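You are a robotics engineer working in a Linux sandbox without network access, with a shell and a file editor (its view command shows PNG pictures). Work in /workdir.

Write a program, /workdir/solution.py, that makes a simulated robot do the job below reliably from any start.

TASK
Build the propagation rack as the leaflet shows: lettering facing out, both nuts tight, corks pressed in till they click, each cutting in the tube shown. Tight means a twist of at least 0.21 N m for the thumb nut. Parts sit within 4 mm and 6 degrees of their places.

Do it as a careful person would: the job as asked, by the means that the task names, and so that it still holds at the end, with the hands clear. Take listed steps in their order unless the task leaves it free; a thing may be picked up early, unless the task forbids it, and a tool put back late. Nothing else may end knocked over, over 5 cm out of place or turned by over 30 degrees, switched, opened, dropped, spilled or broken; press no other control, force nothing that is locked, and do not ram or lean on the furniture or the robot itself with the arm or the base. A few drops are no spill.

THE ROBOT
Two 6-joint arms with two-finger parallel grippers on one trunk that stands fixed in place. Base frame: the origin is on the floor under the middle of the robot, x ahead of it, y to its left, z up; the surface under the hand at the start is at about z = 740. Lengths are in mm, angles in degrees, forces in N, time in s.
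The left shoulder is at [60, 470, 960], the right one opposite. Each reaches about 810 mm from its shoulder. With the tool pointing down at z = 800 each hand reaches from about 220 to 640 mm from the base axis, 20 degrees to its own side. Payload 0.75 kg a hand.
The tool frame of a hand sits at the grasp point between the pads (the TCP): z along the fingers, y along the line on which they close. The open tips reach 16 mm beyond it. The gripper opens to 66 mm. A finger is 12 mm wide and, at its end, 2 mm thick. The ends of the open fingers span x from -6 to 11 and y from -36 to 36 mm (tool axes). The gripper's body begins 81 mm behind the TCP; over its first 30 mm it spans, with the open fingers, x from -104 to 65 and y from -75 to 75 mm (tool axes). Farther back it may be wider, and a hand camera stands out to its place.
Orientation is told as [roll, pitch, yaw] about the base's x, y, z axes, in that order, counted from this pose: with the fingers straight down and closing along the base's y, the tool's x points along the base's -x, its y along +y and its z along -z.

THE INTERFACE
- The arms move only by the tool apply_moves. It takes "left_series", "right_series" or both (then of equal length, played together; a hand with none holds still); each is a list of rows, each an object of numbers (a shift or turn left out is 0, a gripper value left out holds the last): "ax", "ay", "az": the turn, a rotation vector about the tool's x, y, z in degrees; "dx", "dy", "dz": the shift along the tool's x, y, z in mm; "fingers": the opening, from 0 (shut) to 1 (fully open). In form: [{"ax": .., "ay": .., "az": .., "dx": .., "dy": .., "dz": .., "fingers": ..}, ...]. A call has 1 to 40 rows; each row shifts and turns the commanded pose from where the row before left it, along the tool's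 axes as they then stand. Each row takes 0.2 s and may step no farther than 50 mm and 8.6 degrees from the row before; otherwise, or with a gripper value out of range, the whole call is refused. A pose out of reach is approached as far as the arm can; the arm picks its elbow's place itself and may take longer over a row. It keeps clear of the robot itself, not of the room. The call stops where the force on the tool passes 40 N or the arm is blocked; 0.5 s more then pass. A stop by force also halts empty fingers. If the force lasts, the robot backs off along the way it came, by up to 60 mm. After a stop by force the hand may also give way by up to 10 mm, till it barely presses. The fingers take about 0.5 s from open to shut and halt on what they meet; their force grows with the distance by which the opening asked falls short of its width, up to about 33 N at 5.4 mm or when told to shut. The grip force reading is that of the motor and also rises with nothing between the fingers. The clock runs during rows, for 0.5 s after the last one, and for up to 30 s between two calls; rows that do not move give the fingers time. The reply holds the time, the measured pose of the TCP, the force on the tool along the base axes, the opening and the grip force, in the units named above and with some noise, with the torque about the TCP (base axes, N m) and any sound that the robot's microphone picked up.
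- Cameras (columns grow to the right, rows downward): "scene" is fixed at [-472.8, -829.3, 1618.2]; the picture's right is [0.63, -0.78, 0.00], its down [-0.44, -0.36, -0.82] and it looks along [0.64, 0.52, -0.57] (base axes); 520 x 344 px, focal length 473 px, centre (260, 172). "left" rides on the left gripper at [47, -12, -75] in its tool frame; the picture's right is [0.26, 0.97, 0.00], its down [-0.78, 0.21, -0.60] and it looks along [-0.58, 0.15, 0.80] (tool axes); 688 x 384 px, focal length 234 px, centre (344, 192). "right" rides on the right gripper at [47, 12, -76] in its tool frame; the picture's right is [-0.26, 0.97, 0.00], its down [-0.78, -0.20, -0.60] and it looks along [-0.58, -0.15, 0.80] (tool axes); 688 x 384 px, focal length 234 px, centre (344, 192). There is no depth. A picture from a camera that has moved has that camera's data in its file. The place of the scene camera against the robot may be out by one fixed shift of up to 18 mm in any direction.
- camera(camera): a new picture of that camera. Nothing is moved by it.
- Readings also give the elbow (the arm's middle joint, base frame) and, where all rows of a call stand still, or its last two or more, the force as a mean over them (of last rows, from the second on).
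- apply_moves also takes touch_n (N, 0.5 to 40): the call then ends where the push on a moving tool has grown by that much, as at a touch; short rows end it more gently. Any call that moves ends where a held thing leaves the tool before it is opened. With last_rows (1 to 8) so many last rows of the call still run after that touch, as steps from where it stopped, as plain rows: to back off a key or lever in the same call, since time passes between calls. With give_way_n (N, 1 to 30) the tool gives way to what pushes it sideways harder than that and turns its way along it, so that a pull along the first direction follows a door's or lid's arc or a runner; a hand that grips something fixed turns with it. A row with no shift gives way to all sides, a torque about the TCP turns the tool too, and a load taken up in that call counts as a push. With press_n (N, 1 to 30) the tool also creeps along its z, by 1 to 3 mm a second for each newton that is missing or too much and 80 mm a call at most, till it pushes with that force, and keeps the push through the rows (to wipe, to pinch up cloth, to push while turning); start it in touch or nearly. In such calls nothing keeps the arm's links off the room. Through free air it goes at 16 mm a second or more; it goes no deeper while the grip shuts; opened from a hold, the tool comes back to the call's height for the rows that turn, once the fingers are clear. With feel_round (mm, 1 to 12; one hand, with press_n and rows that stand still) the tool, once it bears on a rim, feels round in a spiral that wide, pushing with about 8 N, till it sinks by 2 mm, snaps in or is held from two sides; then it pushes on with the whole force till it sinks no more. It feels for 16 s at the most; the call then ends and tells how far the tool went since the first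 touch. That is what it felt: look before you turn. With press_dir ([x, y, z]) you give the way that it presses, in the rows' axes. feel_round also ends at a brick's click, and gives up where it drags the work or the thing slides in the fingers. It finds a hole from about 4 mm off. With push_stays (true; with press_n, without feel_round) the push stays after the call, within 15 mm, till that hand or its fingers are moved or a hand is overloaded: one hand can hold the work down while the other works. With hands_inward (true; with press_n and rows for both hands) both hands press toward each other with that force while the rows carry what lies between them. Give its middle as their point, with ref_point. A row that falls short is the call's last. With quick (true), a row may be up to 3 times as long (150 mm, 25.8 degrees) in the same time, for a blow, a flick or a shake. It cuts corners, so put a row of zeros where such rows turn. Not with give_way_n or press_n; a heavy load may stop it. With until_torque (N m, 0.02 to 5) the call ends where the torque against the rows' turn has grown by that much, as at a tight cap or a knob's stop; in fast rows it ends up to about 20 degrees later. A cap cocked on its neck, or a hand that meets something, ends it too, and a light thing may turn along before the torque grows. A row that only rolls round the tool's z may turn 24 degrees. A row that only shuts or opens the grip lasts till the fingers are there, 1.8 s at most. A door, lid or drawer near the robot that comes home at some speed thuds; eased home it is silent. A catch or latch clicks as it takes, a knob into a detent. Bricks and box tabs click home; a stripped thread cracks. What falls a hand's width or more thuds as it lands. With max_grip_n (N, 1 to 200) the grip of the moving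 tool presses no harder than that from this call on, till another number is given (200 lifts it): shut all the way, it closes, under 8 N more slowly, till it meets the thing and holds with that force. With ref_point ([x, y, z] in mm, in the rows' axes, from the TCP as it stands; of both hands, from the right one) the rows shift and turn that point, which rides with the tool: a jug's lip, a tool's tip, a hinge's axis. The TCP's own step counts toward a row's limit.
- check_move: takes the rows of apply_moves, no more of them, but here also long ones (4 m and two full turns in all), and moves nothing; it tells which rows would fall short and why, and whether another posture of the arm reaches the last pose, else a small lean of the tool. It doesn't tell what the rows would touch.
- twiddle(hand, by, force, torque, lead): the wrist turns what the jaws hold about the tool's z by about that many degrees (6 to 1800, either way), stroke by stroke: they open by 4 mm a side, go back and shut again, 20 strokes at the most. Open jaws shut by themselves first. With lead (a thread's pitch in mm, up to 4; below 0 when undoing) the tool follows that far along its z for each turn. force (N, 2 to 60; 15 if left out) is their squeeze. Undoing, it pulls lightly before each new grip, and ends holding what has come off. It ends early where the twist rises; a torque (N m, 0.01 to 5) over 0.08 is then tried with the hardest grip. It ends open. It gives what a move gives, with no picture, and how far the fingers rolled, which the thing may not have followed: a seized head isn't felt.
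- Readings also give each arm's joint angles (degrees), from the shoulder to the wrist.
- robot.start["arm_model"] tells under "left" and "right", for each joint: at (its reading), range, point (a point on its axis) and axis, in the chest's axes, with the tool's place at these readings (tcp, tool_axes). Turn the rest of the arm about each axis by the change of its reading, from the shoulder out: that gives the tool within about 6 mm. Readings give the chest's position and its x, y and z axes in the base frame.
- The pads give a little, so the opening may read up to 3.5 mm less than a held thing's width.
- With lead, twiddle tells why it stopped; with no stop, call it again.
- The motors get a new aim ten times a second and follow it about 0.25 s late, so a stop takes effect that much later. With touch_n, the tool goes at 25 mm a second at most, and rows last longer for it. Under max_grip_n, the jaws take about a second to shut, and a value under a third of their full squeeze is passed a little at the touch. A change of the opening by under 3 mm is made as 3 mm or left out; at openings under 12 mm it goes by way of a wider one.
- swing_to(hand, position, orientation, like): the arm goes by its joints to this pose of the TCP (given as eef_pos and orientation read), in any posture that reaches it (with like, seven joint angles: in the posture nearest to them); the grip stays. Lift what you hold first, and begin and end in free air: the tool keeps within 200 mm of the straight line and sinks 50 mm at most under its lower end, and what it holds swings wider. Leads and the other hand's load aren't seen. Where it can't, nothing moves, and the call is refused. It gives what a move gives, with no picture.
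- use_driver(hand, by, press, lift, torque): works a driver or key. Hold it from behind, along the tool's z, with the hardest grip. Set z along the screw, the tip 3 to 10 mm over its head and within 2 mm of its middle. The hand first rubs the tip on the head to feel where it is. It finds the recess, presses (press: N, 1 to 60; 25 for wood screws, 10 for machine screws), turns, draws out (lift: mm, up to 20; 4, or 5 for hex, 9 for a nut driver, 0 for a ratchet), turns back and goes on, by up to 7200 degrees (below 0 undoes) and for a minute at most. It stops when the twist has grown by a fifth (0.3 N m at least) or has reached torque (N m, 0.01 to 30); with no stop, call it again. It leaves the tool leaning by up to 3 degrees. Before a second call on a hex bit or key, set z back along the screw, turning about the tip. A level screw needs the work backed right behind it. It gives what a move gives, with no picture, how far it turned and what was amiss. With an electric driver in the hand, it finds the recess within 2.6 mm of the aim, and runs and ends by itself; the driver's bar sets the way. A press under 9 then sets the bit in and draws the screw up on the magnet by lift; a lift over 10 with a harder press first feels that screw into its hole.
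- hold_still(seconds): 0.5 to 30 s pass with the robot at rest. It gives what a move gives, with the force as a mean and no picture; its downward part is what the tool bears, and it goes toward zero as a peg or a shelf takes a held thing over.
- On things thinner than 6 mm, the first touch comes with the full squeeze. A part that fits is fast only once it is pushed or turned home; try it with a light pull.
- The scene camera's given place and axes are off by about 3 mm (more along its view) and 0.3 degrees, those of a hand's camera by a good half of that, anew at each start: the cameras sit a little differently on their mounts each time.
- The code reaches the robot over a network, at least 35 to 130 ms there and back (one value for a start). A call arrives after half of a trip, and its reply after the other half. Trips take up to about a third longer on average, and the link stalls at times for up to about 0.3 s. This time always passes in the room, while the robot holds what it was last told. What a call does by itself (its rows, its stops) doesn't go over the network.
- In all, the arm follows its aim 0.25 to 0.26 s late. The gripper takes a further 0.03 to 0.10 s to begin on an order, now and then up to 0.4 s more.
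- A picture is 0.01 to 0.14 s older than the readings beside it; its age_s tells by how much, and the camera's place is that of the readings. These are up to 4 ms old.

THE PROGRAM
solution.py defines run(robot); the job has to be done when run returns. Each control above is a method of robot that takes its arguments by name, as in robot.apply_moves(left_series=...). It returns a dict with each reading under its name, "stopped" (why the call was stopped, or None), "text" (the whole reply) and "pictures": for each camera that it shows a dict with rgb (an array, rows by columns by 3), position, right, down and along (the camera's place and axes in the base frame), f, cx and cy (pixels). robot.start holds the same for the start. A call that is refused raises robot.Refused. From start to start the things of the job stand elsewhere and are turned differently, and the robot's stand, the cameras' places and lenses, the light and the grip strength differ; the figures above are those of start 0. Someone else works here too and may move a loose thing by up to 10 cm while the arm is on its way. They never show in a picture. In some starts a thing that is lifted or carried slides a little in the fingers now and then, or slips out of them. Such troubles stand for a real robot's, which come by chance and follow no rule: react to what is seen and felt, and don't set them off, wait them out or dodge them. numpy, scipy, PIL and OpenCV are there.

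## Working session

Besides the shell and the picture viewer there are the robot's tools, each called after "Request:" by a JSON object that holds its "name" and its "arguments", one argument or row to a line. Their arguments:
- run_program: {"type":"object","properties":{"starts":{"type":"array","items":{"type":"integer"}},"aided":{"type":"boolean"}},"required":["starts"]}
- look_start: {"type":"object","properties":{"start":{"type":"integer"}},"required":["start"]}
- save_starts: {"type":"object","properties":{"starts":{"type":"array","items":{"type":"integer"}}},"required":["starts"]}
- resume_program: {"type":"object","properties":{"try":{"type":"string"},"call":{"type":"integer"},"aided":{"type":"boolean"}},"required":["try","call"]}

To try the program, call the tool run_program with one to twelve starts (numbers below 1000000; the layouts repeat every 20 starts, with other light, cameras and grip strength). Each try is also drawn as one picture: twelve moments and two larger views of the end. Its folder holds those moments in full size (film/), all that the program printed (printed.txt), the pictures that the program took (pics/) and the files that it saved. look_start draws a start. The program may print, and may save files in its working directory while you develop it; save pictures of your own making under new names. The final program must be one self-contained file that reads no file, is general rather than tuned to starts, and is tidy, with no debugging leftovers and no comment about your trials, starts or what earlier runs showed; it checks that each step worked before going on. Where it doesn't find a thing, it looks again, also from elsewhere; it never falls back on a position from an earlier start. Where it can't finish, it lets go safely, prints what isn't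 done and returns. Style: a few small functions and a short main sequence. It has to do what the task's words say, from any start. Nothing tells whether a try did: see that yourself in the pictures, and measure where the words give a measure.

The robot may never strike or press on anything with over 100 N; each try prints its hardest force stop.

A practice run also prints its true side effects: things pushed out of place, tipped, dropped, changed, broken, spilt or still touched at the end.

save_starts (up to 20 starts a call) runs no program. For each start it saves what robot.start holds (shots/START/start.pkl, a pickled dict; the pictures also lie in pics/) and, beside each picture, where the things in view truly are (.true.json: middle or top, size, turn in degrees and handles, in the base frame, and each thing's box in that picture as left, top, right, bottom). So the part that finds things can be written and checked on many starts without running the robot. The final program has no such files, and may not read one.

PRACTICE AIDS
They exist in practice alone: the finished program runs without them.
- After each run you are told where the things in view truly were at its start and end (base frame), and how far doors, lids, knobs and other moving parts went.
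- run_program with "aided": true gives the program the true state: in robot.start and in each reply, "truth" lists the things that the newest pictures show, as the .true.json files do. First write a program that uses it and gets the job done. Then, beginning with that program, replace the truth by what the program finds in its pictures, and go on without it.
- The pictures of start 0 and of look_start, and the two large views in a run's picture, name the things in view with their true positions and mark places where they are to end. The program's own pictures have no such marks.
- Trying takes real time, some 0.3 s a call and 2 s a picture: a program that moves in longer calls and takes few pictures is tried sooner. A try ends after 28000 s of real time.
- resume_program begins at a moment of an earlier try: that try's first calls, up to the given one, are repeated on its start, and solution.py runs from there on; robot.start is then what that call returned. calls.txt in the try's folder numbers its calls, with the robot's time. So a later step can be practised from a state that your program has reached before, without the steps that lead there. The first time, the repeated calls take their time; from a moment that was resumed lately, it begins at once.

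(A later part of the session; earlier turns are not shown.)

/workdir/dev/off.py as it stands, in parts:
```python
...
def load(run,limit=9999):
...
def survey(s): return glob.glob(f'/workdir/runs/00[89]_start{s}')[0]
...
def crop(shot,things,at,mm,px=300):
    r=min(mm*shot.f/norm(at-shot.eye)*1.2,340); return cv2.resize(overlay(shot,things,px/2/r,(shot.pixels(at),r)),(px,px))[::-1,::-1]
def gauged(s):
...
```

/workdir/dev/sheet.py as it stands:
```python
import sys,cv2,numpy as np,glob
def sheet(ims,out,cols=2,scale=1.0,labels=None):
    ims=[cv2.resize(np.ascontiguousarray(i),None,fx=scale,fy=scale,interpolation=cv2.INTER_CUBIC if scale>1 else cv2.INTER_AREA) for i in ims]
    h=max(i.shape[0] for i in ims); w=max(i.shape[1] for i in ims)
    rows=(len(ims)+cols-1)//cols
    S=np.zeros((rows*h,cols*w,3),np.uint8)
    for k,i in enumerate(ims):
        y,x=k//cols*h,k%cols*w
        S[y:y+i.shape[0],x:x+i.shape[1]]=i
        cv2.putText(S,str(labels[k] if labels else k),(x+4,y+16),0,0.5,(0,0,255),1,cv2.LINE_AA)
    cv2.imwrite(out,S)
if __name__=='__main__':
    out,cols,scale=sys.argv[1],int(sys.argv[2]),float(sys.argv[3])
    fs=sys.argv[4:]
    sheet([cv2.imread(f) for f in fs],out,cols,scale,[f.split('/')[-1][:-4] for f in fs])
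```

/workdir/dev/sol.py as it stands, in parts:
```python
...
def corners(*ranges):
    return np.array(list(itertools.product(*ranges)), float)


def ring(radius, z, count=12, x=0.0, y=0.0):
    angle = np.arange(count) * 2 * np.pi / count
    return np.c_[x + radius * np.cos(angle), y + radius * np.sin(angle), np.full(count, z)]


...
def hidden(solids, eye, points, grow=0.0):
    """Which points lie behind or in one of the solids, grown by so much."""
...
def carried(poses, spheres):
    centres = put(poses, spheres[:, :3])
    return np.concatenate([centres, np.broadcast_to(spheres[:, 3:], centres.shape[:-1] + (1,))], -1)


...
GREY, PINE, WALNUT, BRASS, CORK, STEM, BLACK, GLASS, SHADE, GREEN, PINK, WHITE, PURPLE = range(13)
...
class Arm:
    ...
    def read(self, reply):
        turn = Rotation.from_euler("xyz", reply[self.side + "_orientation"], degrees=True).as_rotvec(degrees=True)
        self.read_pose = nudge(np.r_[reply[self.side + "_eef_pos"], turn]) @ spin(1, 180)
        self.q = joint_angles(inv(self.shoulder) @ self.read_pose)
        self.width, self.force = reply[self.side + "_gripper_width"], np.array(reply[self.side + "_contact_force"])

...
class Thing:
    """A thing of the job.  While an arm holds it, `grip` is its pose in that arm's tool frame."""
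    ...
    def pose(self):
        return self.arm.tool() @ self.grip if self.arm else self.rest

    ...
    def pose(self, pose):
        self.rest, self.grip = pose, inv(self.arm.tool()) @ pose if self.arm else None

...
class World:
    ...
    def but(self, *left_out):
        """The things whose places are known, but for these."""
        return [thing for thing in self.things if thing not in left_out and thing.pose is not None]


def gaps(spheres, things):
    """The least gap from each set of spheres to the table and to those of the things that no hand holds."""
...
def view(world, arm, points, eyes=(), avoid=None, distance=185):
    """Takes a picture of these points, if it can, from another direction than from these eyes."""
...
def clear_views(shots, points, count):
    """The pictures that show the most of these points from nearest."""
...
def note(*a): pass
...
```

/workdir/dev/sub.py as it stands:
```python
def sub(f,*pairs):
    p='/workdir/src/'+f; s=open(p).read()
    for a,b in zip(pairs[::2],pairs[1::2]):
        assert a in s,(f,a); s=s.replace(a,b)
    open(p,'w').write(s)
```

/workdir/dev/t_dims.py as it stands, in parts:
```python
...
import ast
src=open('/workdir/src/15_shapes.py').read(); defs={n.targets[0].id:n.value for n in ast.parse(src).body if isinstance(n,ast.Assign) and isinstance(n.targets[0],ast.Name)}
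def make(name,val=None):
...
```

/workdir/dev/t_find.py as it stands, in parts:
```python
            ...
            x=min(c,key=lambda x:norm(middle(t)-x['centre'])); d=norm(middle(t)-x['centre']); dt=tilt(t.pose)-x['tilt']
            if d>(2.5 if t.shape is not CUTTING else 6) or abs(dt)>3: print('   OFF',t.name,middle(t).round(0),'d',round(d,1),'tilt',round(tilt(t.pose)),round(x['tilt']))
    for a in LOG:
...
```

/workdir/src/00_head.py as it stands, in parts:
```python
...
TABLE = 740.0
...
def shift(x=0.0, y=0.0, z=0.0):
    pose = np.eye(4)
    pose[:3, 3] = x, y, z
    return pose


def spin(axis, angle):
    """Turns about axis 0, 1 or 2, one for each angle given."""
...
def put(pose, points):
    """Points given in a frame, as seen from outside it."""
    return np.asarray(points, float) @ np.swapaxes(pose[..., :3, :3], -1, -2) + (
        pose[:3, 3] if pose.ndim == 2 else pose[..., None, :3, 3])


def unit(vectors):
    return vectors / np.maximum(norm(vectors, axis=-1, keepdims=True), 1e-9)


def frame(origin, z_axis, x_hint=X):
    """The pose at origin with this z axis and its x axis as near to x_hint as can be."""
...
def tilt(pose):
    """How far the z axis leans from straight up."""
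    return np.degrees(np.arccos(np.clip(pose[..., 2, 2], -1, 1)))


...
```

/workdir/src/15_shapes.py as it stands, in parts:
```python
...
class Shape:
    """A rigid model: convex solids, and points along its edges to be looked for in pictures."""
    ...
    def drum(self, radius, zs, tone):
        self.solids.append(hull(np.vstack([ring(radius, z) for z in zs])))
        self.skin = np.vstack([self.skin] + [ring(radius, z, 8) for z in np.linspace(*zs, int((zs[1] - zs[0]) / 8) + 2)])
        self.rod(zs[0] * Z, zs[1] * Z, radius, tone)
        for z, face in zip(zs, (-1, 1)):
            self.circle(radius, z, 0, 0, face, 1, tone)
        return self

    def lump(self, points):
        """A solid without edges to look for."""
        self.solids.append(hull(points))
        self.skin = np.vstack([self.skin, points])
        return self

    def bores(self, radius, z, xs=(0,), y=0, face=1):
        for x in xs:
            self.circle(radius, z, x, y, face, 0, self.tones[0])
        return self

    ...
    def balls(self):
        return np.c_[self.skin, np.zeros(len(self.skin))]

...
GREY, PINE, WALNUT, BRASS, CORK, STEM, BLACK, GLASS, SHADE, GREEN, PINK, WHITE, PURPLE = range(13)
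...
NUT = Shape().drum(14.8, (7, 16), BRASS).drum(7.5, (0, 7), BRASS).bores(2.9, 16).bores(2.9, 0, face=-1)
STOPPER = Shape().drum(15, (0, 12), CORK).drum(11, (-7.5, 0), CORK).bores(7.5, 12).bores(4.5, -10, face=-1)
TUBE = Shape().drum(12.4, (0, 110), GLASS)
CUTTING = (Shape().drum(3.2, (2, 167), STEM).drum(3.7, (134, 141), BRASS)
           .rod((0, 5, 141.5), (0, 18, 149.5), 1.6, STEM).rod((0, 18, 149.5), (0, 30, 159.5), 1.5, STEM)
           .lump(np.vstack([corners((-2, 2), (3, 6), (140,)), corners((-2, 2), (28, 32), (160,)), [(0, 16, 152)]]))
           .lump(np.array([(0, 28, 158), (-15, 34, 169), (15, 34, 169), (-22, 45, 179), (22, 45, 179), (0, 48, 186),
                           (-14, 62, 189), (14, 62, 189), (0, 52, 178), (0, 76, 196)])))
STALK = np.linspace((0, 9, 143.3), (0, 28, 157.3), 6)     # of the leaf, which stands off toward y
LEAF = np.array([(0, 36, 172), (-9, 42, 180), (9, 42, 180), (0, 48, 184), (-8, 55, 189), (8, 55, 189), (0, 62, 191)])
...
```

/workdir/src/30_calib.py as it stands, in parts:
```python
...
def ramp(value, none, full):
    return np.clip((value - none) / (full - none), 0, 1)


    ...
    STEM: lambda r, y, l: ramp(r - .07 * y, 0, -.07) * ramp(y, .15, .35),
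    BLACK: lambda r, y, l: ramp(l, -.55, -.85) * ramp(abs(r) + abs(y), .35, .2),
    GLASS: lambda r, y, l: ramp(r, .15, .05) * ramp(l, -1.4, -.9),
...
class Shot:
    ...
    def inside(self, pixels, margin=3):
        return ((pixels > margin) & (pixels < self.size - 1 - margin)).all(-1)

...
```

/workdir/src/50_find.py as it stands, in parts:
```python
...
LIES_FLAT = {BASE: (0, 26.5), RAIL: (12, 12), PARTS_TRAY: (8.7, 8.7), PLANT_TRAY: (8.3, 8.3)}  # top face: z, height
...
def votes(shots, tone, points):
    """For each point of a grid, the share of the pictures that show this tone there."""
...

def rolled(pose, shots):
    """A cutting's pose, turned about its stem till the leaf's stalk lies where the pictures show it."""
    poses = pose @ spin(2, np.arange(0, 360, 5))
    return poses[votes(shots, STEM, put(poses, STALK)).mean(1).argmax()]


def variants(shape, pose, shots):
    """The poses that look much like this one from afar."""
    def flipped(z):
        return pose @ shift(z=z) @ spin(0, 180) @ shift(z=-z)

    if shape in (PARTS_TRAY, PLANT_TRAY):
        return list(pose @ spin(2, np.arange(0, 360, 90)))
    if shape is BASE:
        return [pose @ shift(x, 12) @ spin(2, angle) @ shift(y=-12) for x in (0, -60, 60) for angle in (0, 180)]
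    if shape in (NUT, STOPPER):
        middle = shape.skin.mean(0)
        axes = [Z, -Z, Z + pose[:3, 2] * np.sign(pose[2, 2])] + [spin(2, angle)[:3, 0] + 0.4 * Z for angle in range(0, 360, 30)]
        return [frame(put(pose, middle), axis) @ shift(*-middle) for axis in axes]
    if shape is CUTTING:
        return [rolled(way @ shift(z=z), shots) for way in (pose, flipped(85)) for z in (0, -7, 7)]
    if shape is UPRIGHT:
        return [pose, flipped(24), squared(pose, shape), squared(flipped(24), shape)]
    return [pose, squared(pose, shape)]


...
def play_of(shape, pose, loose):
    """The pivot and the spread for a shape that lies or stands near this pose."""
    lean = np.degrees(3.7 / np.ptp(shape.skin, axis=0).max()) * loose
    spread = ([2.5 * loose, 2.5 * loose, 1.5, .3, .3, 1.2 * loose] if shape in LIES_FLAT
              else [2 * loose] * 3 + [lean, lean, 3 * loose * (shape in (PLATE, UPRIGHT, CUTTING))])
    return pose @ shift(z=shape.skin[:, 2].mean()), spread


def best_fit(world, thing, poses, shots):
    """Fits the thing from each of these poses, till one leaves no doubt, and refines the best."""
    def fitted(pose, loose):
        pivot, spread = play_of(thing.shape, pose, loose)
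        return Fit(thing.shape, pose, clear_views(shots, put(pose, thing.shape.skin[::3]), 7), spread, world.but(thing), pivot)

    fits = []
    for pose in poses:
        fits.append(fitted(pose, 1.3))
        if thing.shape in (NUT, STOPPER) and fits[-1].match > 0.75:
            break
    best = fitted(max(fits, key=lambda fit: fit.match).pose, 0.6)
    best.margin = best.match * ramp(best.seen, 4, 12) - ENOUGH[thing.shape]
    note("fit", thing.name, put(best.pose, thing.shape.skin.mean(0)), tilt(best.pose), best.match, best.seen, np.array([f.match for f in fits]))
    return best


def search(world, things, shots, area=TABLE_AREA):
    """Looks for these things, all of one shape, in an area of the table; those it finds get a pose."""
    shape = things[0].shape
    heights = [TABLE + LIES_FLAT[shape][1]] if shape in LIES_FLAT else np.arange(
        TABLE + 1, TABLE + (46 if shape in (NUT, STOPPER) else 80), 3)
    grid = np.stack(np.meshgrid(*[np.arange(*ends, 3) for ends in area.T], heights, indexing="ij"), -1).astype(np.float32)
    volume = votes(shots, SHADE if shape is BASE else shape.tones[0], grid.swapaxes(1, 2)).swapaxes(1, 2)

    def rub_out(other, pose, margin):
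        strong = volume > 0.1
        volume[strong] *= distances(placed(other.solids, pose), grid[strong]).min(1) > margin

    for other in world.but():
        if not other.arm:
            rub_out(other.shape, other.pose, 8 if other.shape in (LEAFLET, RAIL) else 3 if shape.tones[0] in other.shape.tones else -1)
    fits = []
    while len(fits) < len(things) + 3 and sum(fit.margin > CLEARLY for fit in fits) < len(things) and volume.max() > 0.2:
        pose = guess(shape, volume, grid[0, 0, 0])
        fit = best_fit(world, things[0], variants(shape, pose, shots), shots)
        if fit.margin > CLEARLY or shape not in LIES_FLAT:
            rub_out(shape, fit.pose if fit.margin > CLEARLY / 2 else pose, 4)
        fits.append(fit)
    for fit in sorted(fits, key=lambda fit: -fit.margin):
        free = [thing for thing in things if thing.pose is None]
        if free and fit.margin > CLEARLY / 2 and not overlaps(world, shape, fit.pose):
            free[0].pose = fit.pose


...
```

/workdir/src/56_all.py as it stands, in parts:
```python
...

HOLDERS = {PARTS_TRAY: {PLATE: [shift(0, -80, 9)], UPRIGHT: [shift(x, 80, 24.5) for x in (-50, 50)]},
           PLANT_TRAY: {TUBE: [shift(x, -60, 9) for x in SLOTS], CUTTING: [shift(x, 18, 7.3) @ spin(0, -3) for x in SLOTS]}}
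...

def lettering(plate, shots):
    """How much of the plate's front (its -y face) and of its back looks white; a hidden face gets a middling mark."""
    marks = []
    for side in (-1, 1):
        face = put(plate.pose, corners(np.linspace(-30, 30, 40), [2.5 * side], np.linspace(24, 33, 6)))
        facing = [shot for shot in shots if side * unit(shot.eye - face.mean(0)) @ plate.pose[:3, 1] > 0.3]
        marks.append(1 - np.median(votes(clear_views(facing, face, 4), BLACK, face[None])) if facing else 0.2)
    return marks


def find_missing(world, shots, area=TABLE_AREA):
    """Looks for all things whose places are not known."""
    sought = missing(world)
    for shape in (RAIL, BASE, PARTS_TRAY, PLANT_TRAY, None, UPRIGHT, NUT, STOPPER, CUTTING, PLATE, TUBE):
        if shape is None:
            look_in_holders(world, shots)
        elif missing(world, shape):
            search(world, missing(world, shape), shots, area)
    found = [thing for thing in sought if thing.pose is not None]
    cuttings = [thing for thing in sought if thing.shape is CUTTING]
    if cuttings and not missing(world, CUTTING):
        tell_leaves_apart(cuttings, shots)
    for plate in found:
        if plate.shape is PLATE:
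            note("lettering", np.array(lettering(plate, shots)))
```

View /workdir/v/a.png

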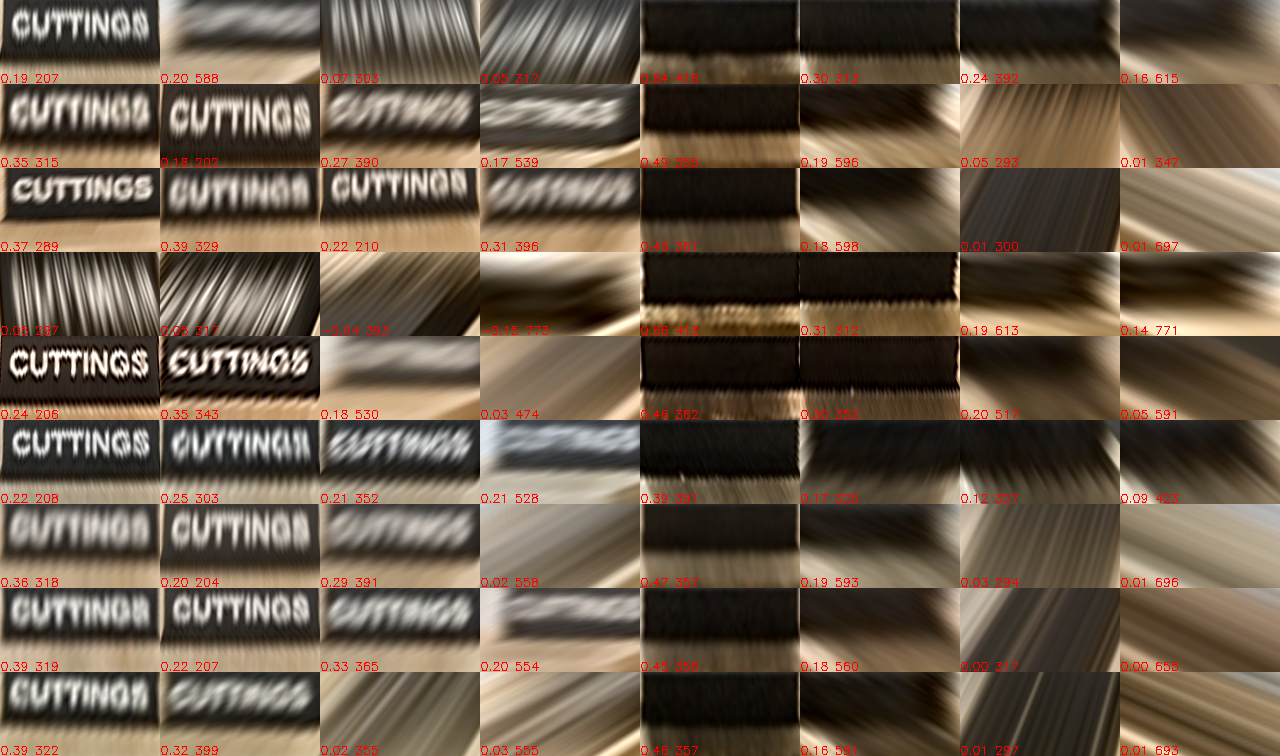

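```bash
cd /workdir/dev; export OMP_NUM_THREADS=1 OPENBLAS_NUM_THREADS=1; python3 - <<'E'
from sub import sub
sub('30_calib.py','ramp(l, -.55, -.85) * ramp(abs(r) + abs(y), .35, .2)','ramp(l, -.55, -.85) * ramp(abs(r) + abs(y), .8, .5)')
sub('15_shapes.py','''STOPPER = Shape().drum(15, (0, 12), CORK).drum(11, (-7.5, 0), CORK).bores(7.5, 12).bores(4.5, -10, face=-1)''',
'''STOPPER = (Shape().drum(15, (0, 12), CORK).drum(11, (-7.5, 0), CORK).bores(7.5, 12).bores(4.5, -10, face=-1)
           .lump(np.vstack([ring(9, -7.5, 6), ring(8, -10.2, 6)])))''')
sub('50_find.py','''def rolled(pose, shots):
    """A cutting's pose, turned about its stem till the leaf's stalk lies where the pictures show it."""
    poses = pose @ spin(2, np.arange(0, 360, 5))
    return poses[votes(shots, STEM, put(poses, STALK)).mean(1).argmax()]


def variants(shape, pose, shots):
    """The poses that look much like this one from afar."""
''','''def dropped(world, shape, pose):
    """The pose, raised or lowered a little till the shape rests on what is under it."""
    poses = np.array([shift(z=z) @ pose for z in range(-12, 13)])
    free = gaps(carried(poses, shape.balls()), [thing for thing in world.but() if thing.shape in LIES_FLAT]) > -0.5
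    return poses[free.argmax()] if free.any() else pose


def leafy(poses, shots):
    """How well the pictures show a leaf and its stalk, for each pose of a cutting."""
    leaf = np.max([votes(shots, tone, put(poses, LEAF)).mean(1) for tone in (GREEN, PINK, PURPLE)], 0)
    sunk = TABLE - put(poses, CUTTING.skin)[..., 2].min(1)
    return votes(shots, STEM, put(poses, STALK)).mean(1) + leaf - ramp(sunk, 4, 20)


def variants(world, shape, pose, shots):
    """The poses that look much like this one from afar."""
''','''        axes = [Z, -Z, Z + pose[:3, 2] * np.sign(pose[2, 2])] + [spin(2, angle)[:3, 0] + 0.4 * Z for angle in range(0, 360, 30)]
        return [frame(put(pose, middle), axis) @ shift(*-middle) for axis in axes]
    if shape is CUTTING:
        return [rolled(way @ shift(z=z), shots) for way in (pose, flipped(85)) for z in (0, -7, 7)]
''','''        axes = [Z, -Z, Z + pose[:3, 2] * np.sign(pose[2, 2])] + list(ring(1, 0.45))
        return [dropped(world, shape, frame(put(pose, middle), axis) @ shift(*-middle)) for axis in axes]
    if shape is CUTTING:
        poses = np.vstack([way @ shift(z=z) @ spin(2, np.arange(0, 360, 6)) for way in (pose, flipped(85)) for z in range(-24, 25, 4)])
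        return [poses[leafy(poses, shots).argmax()]]
''','variants(shape, pose, shots), shots)','variants(world, shape, pose, shots), shots)',
'''    lean = np.degrees(3.7 / np.ptp(shape.skin, axis=0).max()) * loose
''','''    plumb = shape in (NUT, STOPPER) and abs(pose[2, 2]) > 0.999
    lean = 0.3 if plumb else np.degrees(3.7 / np.ptp(shape.skin, axis=0).max()) * loose
''','''    best = fitted(max(fits, key=lambda fit: fit.match).pose, 0.6)''','''    best = fitted(max(fits, key=lambda fit: fit.match + 0.08 * (tilt(fit.pose) < 2)).pose, 0.6)''',
'fits[-1].match > 0.75','fits[-1].match > 0.7')
sub('56_all.py','''UPRIGHT: [shift(x, 80, 24.5) for x in (-50, 50)]},''','''UPRIGHT: [shift(x, 80, 24.5) for x in (-50, 50)],
                        STOPPER: [shift(x, -30, 19) for x in (-81, -27, 27, 81)]},''')
s=open('../src/56_all.py').read()
a=s.index('def lettering'); b=s.index('def find_missing')
s=s[:a]+'''def read_plate(plate, shots):
    """Turns the plate's pose so that the lettering is in the upper half of its -y face."""
    def marks(pose):
        face = put(pose, corners([-2.5], (29, 13, 18, 24), np.linspace(-30, 30, 40))[:, [2, 0, 1]])
        seen = [(unit(face.mean(0) - shot.eye) @ pose[:3, 1] / norm(face.mean(0) - shot.eye), shot) for shot in shots
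                if shot.inside(shot.pixels(face)).all() and not hidden(shot.blockers, shot.eye, face).any()]
        size, shot = max(seen, key=lambda view: view[0], default=(0, None))
        if size < 0.0007:
            return np.full(4, np.nan)
        pixels = shot.pixels(face).round().astype(int)
        return shot.rgb[pixels[:, 1], pixels[:, 0]].reshape(4, -1).mean(1) / shot.white
    note("lettering", marks(plate.pose), marks(plate.pose @ spin(2, 180)))


'''+s[b:]
s=s.replace('''note("lettering", np.array(lettering(plate, shots)))''','read_plate(plate, shots)')
open('../src/56_all.py','w').write(s)
s=open('t_find.py').read()
s=s.replace("if d>(2.5 if t.shape is not CUTTING else 6) or abs(dt)>3:","if (d>(2.5 if t.shape is not CUTTING else 6)+3*(s in(16,17)) or abs(dt)>3) and not(t.name=='cork' and d>40 and tilt(t.pose)<2):").replace("mg<.2)","mg<.12)")
open('t_find.py','w').write(s)
E
cd ..; python3 dev/build.py -; cd dev; (python3 t_find.py 0 1 2 3 4 5 6 7 8 9 > /tmp/a.txt 2>&1 &  python3 t_find.py 10 11 12 13 14 15 16 17 18 19 > /tmp/b.txt 2>&1; wait); cat /tmp/a.txt /tmp/b.txt
```

```text
1796 lines
START 0 cpu 8 missing ['nut']
   false nut [387. 263. 757.] tilt 0 mg 0.37 seen 198 [0.78]
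   leaves [0.66 0.82 0.9  0.82] [0.02 0.02 0.29 0.02]
   lettering [nan nan nan nan] [0.08 0.27 0.04 0.07]
START 1 cpu 17 missing ['cork']
   OFF nut [436. 210. 757.] d 1.6 tilt 10 0
   false ltray [435. 255. 748.] tilt 0 mg 0.19 seen 1732 [0.42 0.33 0.32]
   false ltray [435. 255. 748.] tilt 0 mg 0.19 seen 1732 [0.42 0.33 0.31]
   weak  tube [ 371. -428.  804.] tilt 1 mg 0.12 seen 204 [0.37]
   weak  tube [ 371. -485.  804.] tilt 0 mg 0.08 seen 198 [0.33]
   false nut [438. 211. 756.] tilt 0 mg 0.25 seen 214 [0.63 0.63 0.52]
   leaves [0.33 0.75 0.94 0.81] [0.   0.02 0.38 0.  ]
   lettering [0.75 0.49 0.3  0.52] [0.11 0.42 0.17 0.09]
START 2 cpu 9 missing []
   leaves [0.58 0.9  0.96 0.94] [0.   0.   0.11 0.  ]
   lettering [0.73 0.34 0.12 0.5 ] [0.07 0.41 0.06 0.05]
START 3 cpu 8 missing []
   leaves [0.61 0.71 0.93 0.79] [0.01 0.03 0.43 0.01]
   lettering [0.73 0.18 0.21 0.73] [0.12 0.27 0.07 0.09]
START 4 cpu 13 missing []
   OFF tube [ 402. -224.  807.] d 4.6 tilt 2 0
   OFF tube [ 395. -279.  805.] d 3.1 tilt 1 0
   OFF tube [ 379. -389.  807.] d 3.0 tilt 1 0
   OFF cork [369. 231. 752.] d 215.6 tilt 58 0
   false rail [359.  10. 746.] tilt 0 mg 0.07 seen 1256 [0.48 0.48]
   false rtray [ 444. -285.  760.] tilt 1 mg 0.08 seen 2609 [0.31 0.19 0.12]
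   false upright [691. 125. 798.] tilt 88 mg 0.13 seen 339 [0.47 0.46 0.24]
   leaves [0.62 0.7  0.96 0.72] [0.04 0.01 0.1  0.  ]
   lettering [0.71 0.53 0.17 0.42] [0.07 0.26 0.05 0.05]
START 5 cpu 10 missing []
   OFF cork [364. 127. 753.] d 211.1 tilt 90 0
   leaves [0.58 0.78 0.88 0.84] [0.02 0.03 0.3  0.01]
   lettering [nan nan nan nan] [0.08 0.32 0.04 0.06]
START 6 cpu 9 missing []
   leaves [0.64 0.91 0.88 0.87] [0.01 0.02 0.15 0.01]
   lettering [0.68 0.32 0.23 0.53] [0.09 0.41 0.11 0.06]
START 7 cpu 6 missing []
   leaves [0.63 0.87 0.89 0.8 ] [0.02 0.03 0.21 0.02]
   lettering [nan nan nan nan] [0.07 0.27 0.04 0.06]
START 8 cpu 12 missing []
   OFF tube [ 304. -495.  804.] d 3.6 tilt 2 0
   OFF white cutting [ 463. -561.  769.] d 23.4 tilt 90 90
   false nut [ 775. -102.  751.] tilt 63 mg 0.07 seen 178 [0.45 0.42 0.41]
   false nut [ 783. -125.  755.] tilt 60 mg 0.05 seen 156 [0.43 0.41 0.4 ]
   leaves [0.45 0.83 0.63 0.14] [0.05 0.34 0.14 0.  ]
   lettering [nan nan nan nan] [0.09 0.53 0.03 0.07]
START 9 cpu 10 missing []
   leaves [0.12 0.94 0.95 0.9 ] [0.   0.02 0.07 0.  ]
   lettering [0.68 0.17 0.19 0.58] [0.09 0.39 0.07 0.07]
START 10 cpu 8 missing []
   leaves [0.62 0.82 0.9  0.79] [0.02 0.05 0.28 0.02]
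   lettering [nan nan nan nan] [0.09 0.35 0.04 0.07]
START 11 cpu 9 missing []
   OFF cork [440. 135. 753.] d 147.2 tilt 64 0
   OFF green cutting [ 352. -318.  786.] d 53.1 tilt 86 94
   weak  tube [ 410. -497.  803.] tilt 2 mg 0.09 seen 191 [0.34]
   leaves [0.   0.92 0.92 0.87] [0.   0.02 0.54 0.  ]
   lettering [0.47 0.27 0.14 0.27] [0.06 0.17 0.04 0.05]
START 12 cpu 9 missing ['purple cutting']
   OFF green cutting [ 490. -266.  844.] d 111.9 tilt 3 3
   OFF pink cutting [ 490. -322.  844.] d 56.3 tilt 3 3
   OFF white cutting [ 490. -379.  844.] d 142.9 tilt 3 90
   false purple cutting [ 483. -529.  742.] tilt 91 mg 0.06 seen 154 [0.43]
   lettering [0.68 0.3  0.14 0.38] [0.08 0.2  0.04 0.06]
START 13 cpu 15 missing ['purple cutting']
   OFF green cutting [ 440. -316.  844.] d 112.1 tilt 3 3
   OFF pink cutting [ 440. -372.  844.] d 56.1 tilt 3 3
   OFF white cutting [ 440. -428.  844.] d 144.9 tilt 3 90
   weak  tube [ 319. -484.  804.] tilt 1 mg 0.07 seen 229 [0.34]
   false purple cutting [ 421. -590.  743.] tilt 91 mg 0.04 seen 183 [0.41]
   false purple cutting [ 413. -457.  743.] tilt 8 mg 0.03 seen 41 [0.38]
   false purple cutting [ 422. -582.  748.] tilt 92 mg 0.02 seen 181 [0.38]
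   lettering [nan nan nan nan] [0.09 0.37 0.11 0.07]
START 14 cpu 11 missing []
   OFF nut [487. 399. 757.] d 1.4 tilt 10 0
   OFF green cutting [ 704. -401.  775.] d 21.9 tilt 90 90
   false ltray [488. 355. 748.] tilt 0 mg 0.23 seen 1438 [0.46 0.4  0.37]
   false ltray [488. 355. 748.] tilt 0 mg 0.23 seen 1438 [0.46 0.4  0.37]
   false ltray [488. 355. 748.] tilt 0 mg 0.23 seen 1438 [0.46 0.4  0.37]
   false purple cutting [ 739. -414.  743.] tilt 89 mg 0.25 seen 194 [0.61]
   leaves [0.01 0.82 0.97 0.92] [0.   0.01 0.75 0.08]
   lettering [0.73 0.54 0.22 0.47] [0.1  0.39 0.15 0.08]
START 15 cpu 8 missing []
   weak  tube [ 416. -444.  804.] tilt 0 mg 0.12 seen 184 [0.35]
   leaves [0.69 0.84 0.95 0.89] [0.   0.   0.28 0.  ]
   lettering [0.76 0.57 0.17 0.43] [0.08 0.26 0.06 0.06]
START 16 cpu 8 missing []
   OFF plate [331. 206. 768.] d 4.5 tilt 4 0
   leaves [0.35 0.83 0.91 0.84] [0.   0.02 0.24 0.  ]
   lettering [nan nan nan nan] [0.08 0.33 0.17 0.07]
START 17 cpu 10 missing []
   OFF upright [637. 466. 748.] d 7.0 tilt 90 90
   OFF cork [442. 437. 760.] d 7.0 tilt 0 0
   OFF cork [441. 382. 760.] d 5.6 tilt 0 0
   leaves [0.49 0.95 0.96 0.92] [0.   0.   0.12 0.  ]
   lettering [0.73 0.6  0.16 0.32] [0.06 0.16 0.03 0.05]
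START 18 cpu 10 missing ['upright']
   false rail [320.  -3. 745.] tilt 0 mg 0.05 seen 982 [0.49 0.49]
   weak  tube [ 347. -436.  804.] tilt 1 mg 0.09 seen 205 [0.34]
   false upright [570. 339. 773.] tilt 88 mg 0.01 seen 466 [0.37 0.32 0.3 ]
   leaves [0.69 0.93 0.96 0.94] [0.   0.   0.13 0.  ]
   lettering [0.7  0.32 0.16 0.48] [nan nan nan nan]
START 19 cpu 14 missing []
   OFF cork [264.  83. 750.] d 195.6 tilt 180 0
   false rail [ 304. -185.  747.] tilt 0 mg 0.11 seen 1170 [0.53 0.53]
   leaves [0.32 0.9  0.84 0.78] [0.   0.05 0.24 0.02]
   lettering [0.72 0.4  0.24 0.5 ] [0.07 0.33 0.12 0.06]
```

```bash
cd /workdir/dev; export OMP_NUM_THREADS=1 OPENBLAS_NUM_THREADS=1; cat > t_ly.py <<'E'
from off import *
rows=[]
for s,c in ((8,(463,-540,750)),(11,(357,-367,750)),(12,(479,-493,750)),(13,(434,-545,750)),(14,(704,-386,750))):
    arms,shots,truth=gauged(s); shots=shots[:24]; c=np.array(c,float)
    F=[Thing(n,CUTTING,p) for n,p in pickle.load(open(survey(s)+'/found.pkl','rb')) if 'cutting' in n and p is not None]
    rows.append(np.hstack([crop(h,F,c,110,300) for h in clear_views(shots,c+ring(80,0),5)]))
cv2.imwrite('/workdir/v/a.png',np.vstack(rows))
E
python3 t_ly.py
```

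```text
(no output)
```

View /workdir/v/a.png

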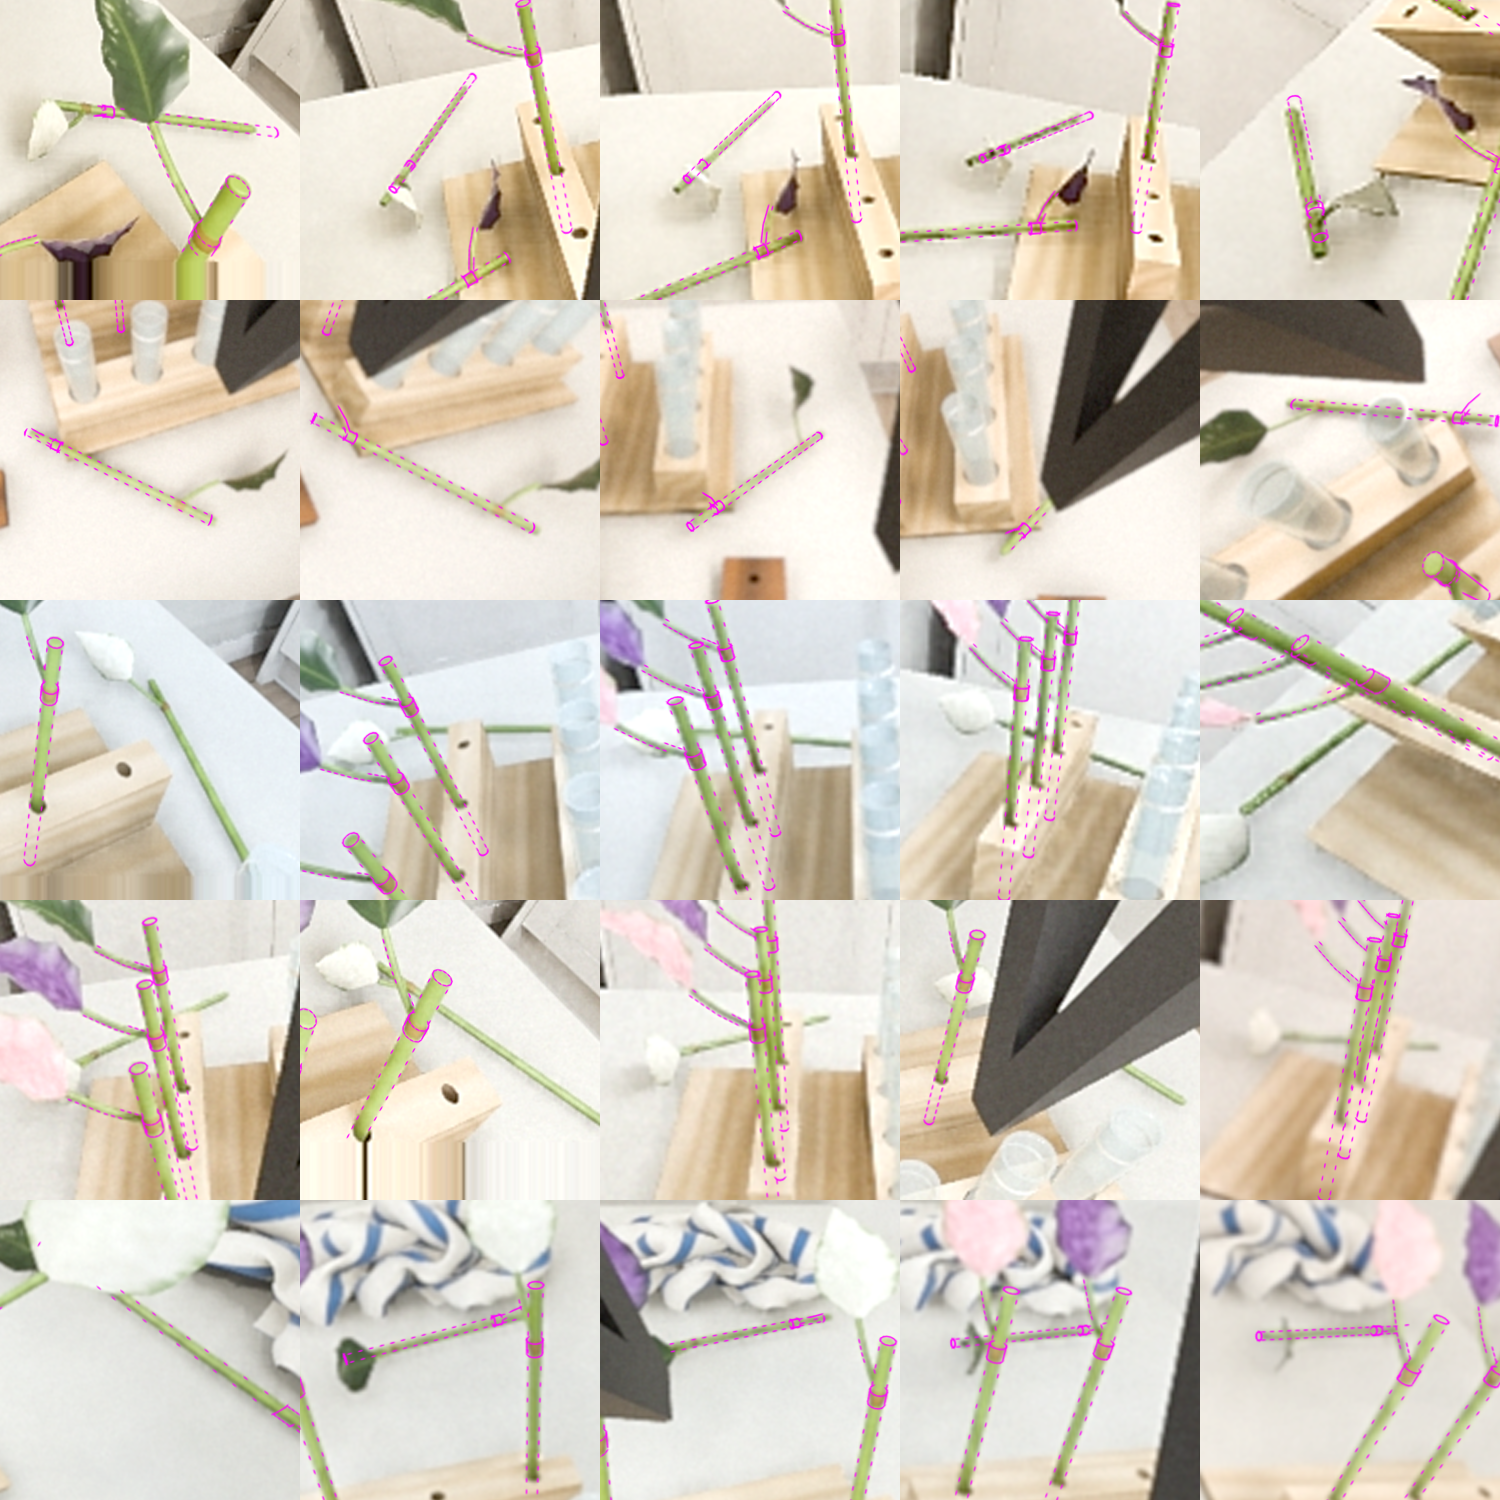

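```bash
cd /workdir/dev; export OMP_NUM_THREADS=1 OPENBLAS_NUM_THREADS=1; cat > t_ly2.py <<'E'
from off import *
for s,name in ((11,'green cutting'),(14,'green cutting'),(9,'green cutting'),(1,'green cutting'),(17,'green cutting'),(8,'purple cutting'),(4,'purple cutting'),(2,'purple cutting'),(8,'white cutting'),(6,'white cutting'),(8,'pink cutting')):
    arms,shots,truth=gauged(s); shots=shots[:24]
    P=dict(pickle.load(open(survey(s)+'/found.pkl','rb')))[name]; c=np.array([t for t in truth if t['name']==name][0]['centre'])
    poses=np.vstack([w@shift(z=z)@spin(2,np.arange(0,360,3)) for w in(P,P@shift(z=85)@spin(0,180)@shift(z=-85)) for z in range(-40,41,2)])
    d=norm(put(poses,[[0,36.4,99]])[:,0]-c,axis=1); T=poses[d.argmin()]
    cols=[]
    for h in clear_views(shots,put(T,LEAF),6):
        p=h.pixels(put(T,LEAF)); p=p[h.inside(p)].round().astype(int); v=np.log(h.rgb[p[:,1],p[:,0]]/h.arm.cast+8)
        cols.append(np.median(np.c_[v[:,0]-v[:,1],v[:,1]-v[:,2],v.mean(1)-np.log(h.white+8)],0))
    print(s,name,'d',d.min().round(1),'stalk',votes(shots,STEM,put(T,STALK)[None]).mean().round(2),np.array([votes(shots,t,put(T,LEAF)[None]).mean() for t in(GREEN,PINK,PURPLE,WHITE,BLACK,STEM)]),*[np.round(c,2) for c in cols[:4]])
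E
python3 t_ly2.py
```

```text
11 green cutting d 1.8 stalk 0.0 [0.   0.   0.   0.51 0.04 0.  ] [ 0.03  0.08 -0.21] [ 0.08  0.1  -0.02] [ 0.06  0.07 -0.02] [ 0.05  0.08 -0.08]
14 green cutting d 11.4 stalk 0.16 [0.01 0.   0.02 0.79 0.02 0.05] [-0.01  0.02 -0.12] [ 0.    0.   -0.06] [-0.01  0.01 -0.15] [-0.    0.01 -0.05]
9 green cutting d 1.6 stalk 0.0 [0.   0.   0.   0.96 0.   0.  ] [-0.01 -0.01  0.02] [-0.01 -0.01  0.01] [-0.   -0.01  0.04] [-0.01 -0.01  0.  ]
1 green cutting d 1.1 stalk 0.67 [0.33 0.   0.   0.19 0.36 0.65] [-0.14  0.45 -0.78] [-0.17  0.51 -0.93] [-0.07  0.38 -0.74] [-0.13  0.44 -0.81]
17 green cutting d 0.8 stalk 0.81 [0.49 0.   0.   0.12 0.44 0.52] [-0.23  0.47 -1.08] [-0.23  0.43 -1.05] [-0.1   0.24 -0.91] [-0.15  0.37 -0.82]
8 purple cutting d 1.5 stalk 0.03 [0.   0.   0.   0.96 0.   0.  ] [-0.01  0.   -0.03] [-0.    0.02 -0.08] [-0.    0.02 -0.06] [ 0.    0.02 -0.11]
4 purple cutting d 1.0 stalk 0.28 [0.01 0.   0.   0.92 0.   0.05] [-0.    0.   -0.05] [-0.    0.   -0.07] [ 0.    0.01 -0.11] [-0. -0. -0.]
2 purple cutting d 1.2 stalk 0.07 [0.   0.   0.   0.91 0.   0.01] [-0.01 -0.02  0.02] [-0.01 -0.01  0.05] [-0.01 -0.01  0.  ] [-0.01 -0.02 -0.03]
8 white cutting d 1.1 stalk 0.34 [0.   0.   0.   0.84 0.01 0.  ] [-0.01  0.04 -0.04] [ 0.01  0.05 -0.05] [ 0.01  0.08 -0.3 ] [ 0.02  0.02 -0.18]
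6 white cutting d 1.3 stalk 0.72 [0.02 0.   0.   0.87 0.   0.08] [-0.    0.04 -0.02] [ 0.    0.05 -0.11] [ 0.    0.06 -0.13] [-0.    0.04 -0.04]
8 pink cutting d 1.1 stalk 0.3 [0.   0.   0.   0.84 0.01 0.12] [-0.01 -0.01 -0.03] [-0.01 -0.   -0.03] [-0.   -0.   -0.01] [-0.01  0.    0.01]
```

```bash
cd /workdir/dev; export OMP_NUM_THREADS=1 OPENBLAS_NUM_THREADS=1; cat > t_ly2.py <<'E'
from off import *
for s,name in ((11,'green cutting'),(14,'green cutting'),(9,'green cutting'),(1,'green cutting'),(8,'purple cutting'),(4,'purple cutting'),(8,'white cutting'),(6,'white cutting')):
    arms,shots,truth=gauged(s); shots=shots[:24]
    P=dict(pickle.load(open(survey(s)+'/found.pkl','rb')))[name]; c=np.array([t for t in truth if t['name']==name][0]['centre'])
    poses=np.vstack([w@shift(z=z)@spin(2,np.arange(0,360,3)) for w in(P,P@shift(z=85)@spin(0,180)@shift(z=-85)) for z in range(-40,41,2)])
    d=norm(put(poses,[[0,36.4,99]])[:,0]-c,axis=1); st=votes(shots,STEM,put(poses,STALK)).mean(1)
    for half in (0,1):
      i=(d-5*st+1e3*((np.arange(len(d))>=len(d)//2)!=half)).argmin(); T=poses[i]
      cols=[]
      for h in clear_views(shots,put(T,LEAF),6):
        p=h.pixels(put(T,LEAF)); p=p[h.inside(p)].round().astype(int); v=np.log(h.rgb[p[:,1],p[:,0]]/h.arm.cast+8)
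        cols.append(np.median(np.c_[v[:,0]-v[:,1],v[:,1]-v[:,2],v.mean(1)-np.log(h.white+8)],0))
      print(s,name,half,'d',d[i].round(1),'stalk',st[i].round(2),np.array([votes(shots,t,put(T,LEAF)[None]).mean() for t in(GREEN,PINK,PURPLE,WHITE,BLACK,STEM)]),*[np.round(c,2) for c in cols[:3]])
E
python3 t_ly2.py
```

```text
11 green cutting 0 d 1.8 stalk 0.0 [0.   0.   0.   0.51 0.04 0.  ] [ 0.03  0.08 -0.21] [ 0.08  0.1  -0.02] [ 0.06  0.07 -0.02]
11 green cutting 1 d 1.8 stalk 0.23 [0.05 0.   0.   0.1  0.67 0.41] [ 0.01  0.37 -1.07] [-0.06  0.53 -1.3 ] [ 0.02  0.25 -0.99]
14 green cutting 0 d 13.2 stalk 0.58 [0.01 0.   0.04 0.72 0.03 0.07] [-0.01  0.02 -0.11] [ 0.   -0.   -0.07] [-0.    0.02 -0.18]
14 green cutting 1 d 11.6 stalk 0.27 [0.23 0.   0.   0.46 0.34 0.29] [-0.09  0.25 -1.1 ] [-0.    0.03 -0.13] [-0.16  0.36 -1.27]
9 green cutting 0 d 2.0 stalk 0.63 [0.1  0.   0.   0.05 0.63 0.37] [ 0.05  0.38 -0.93] [ 0.06  0.5  -0.95] [ 0.02  0.31 -0.87]
9 green cutting 1 d 1.6 stalk 0.0 [0.   0.   0.   0.96 0.   0.  ] [-0.01 -0.01  0.02] [-0.01 -0.01  0.01] [-0.   -0.01  0.04]
1 green cutting 0 d 1.1 stalk 0.67 [0.33 0.   0.   0.19 0.36 0.65] [-0.14  0.45 -0.78] [-0.17  0.51 -0.93] [-0.07  0.38 -0.74]
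1 green cutting 1 d 1.1 stalk 0.33 [0.   0.   0.   0.49 0.   0.03] [ 0.1   0.13 -0.18] [-0.01  0.01 -0.03] [ 0.1   0.14 -0.18]
8 purple cutting 0 d 1.5 stalk 0.73 [0.   0.33 0.17 0.13 0.37 0.01] [ 0.18 -0.07 -0.78] [ 0.18  0.09 -0.65] [ 0.09  0.18 -0.58]
8 purple cutting 1 d 1.5 stalk 0.03 [0.   0.   0.   0.96 0.   0.  ] [-0.01  0.   -0.03] [-0.    0.02 -0.08] [-0.    0.02 -0.06]
4 purple cutting 0 d 1.0 stalk 0.52 [0.04 0.01 0.72 0.1  0.13 0.03] [-0.03  0.02 -0.31] [ 0.21 -0.29 -0.85] [ 0.35 -0.48 -1.11]
4 purple cutting 1 d 1.0 stalk 0.28 [0.01 0.   0.   0.92 0.   0.05] [-0.    0.   -0.05] [-0.    0.   -0.07] [ 0.    0.01 -0.11]
8 white cutting 0 d 1.5 stalk 0.5 [0.   0.   0.   0.85 0.01 0.  ] [-0.01  0.03 -0.05] [ 0.    0.06 -0.07] [ 0.01  0.04 -0.08]
8 white cutting 1 d 7.5 stalk 0.2 [0.  0.  0.  0.9 0.  0. ] [-0.01 -0.   -0.  ] [-0.   -0.    0.05] [-0.   -0.    0.03]
6 white cutting 0 d 1.3 stalk 0.72 [0.02 0.   0.   0.87 0.   0.08] [-0.    0.04 -0.02] [ 0.    0.05 -0.11] [ 0.    0.06 -0.13]
6 white cutting 1 d 1.4 stalk 0.23 [0.   0.   0.   0.84 0.   0.04] [-0.01 -0.   -0.02] [0.   0.   0.02] [-0.06 -0.02 -0.08]
```

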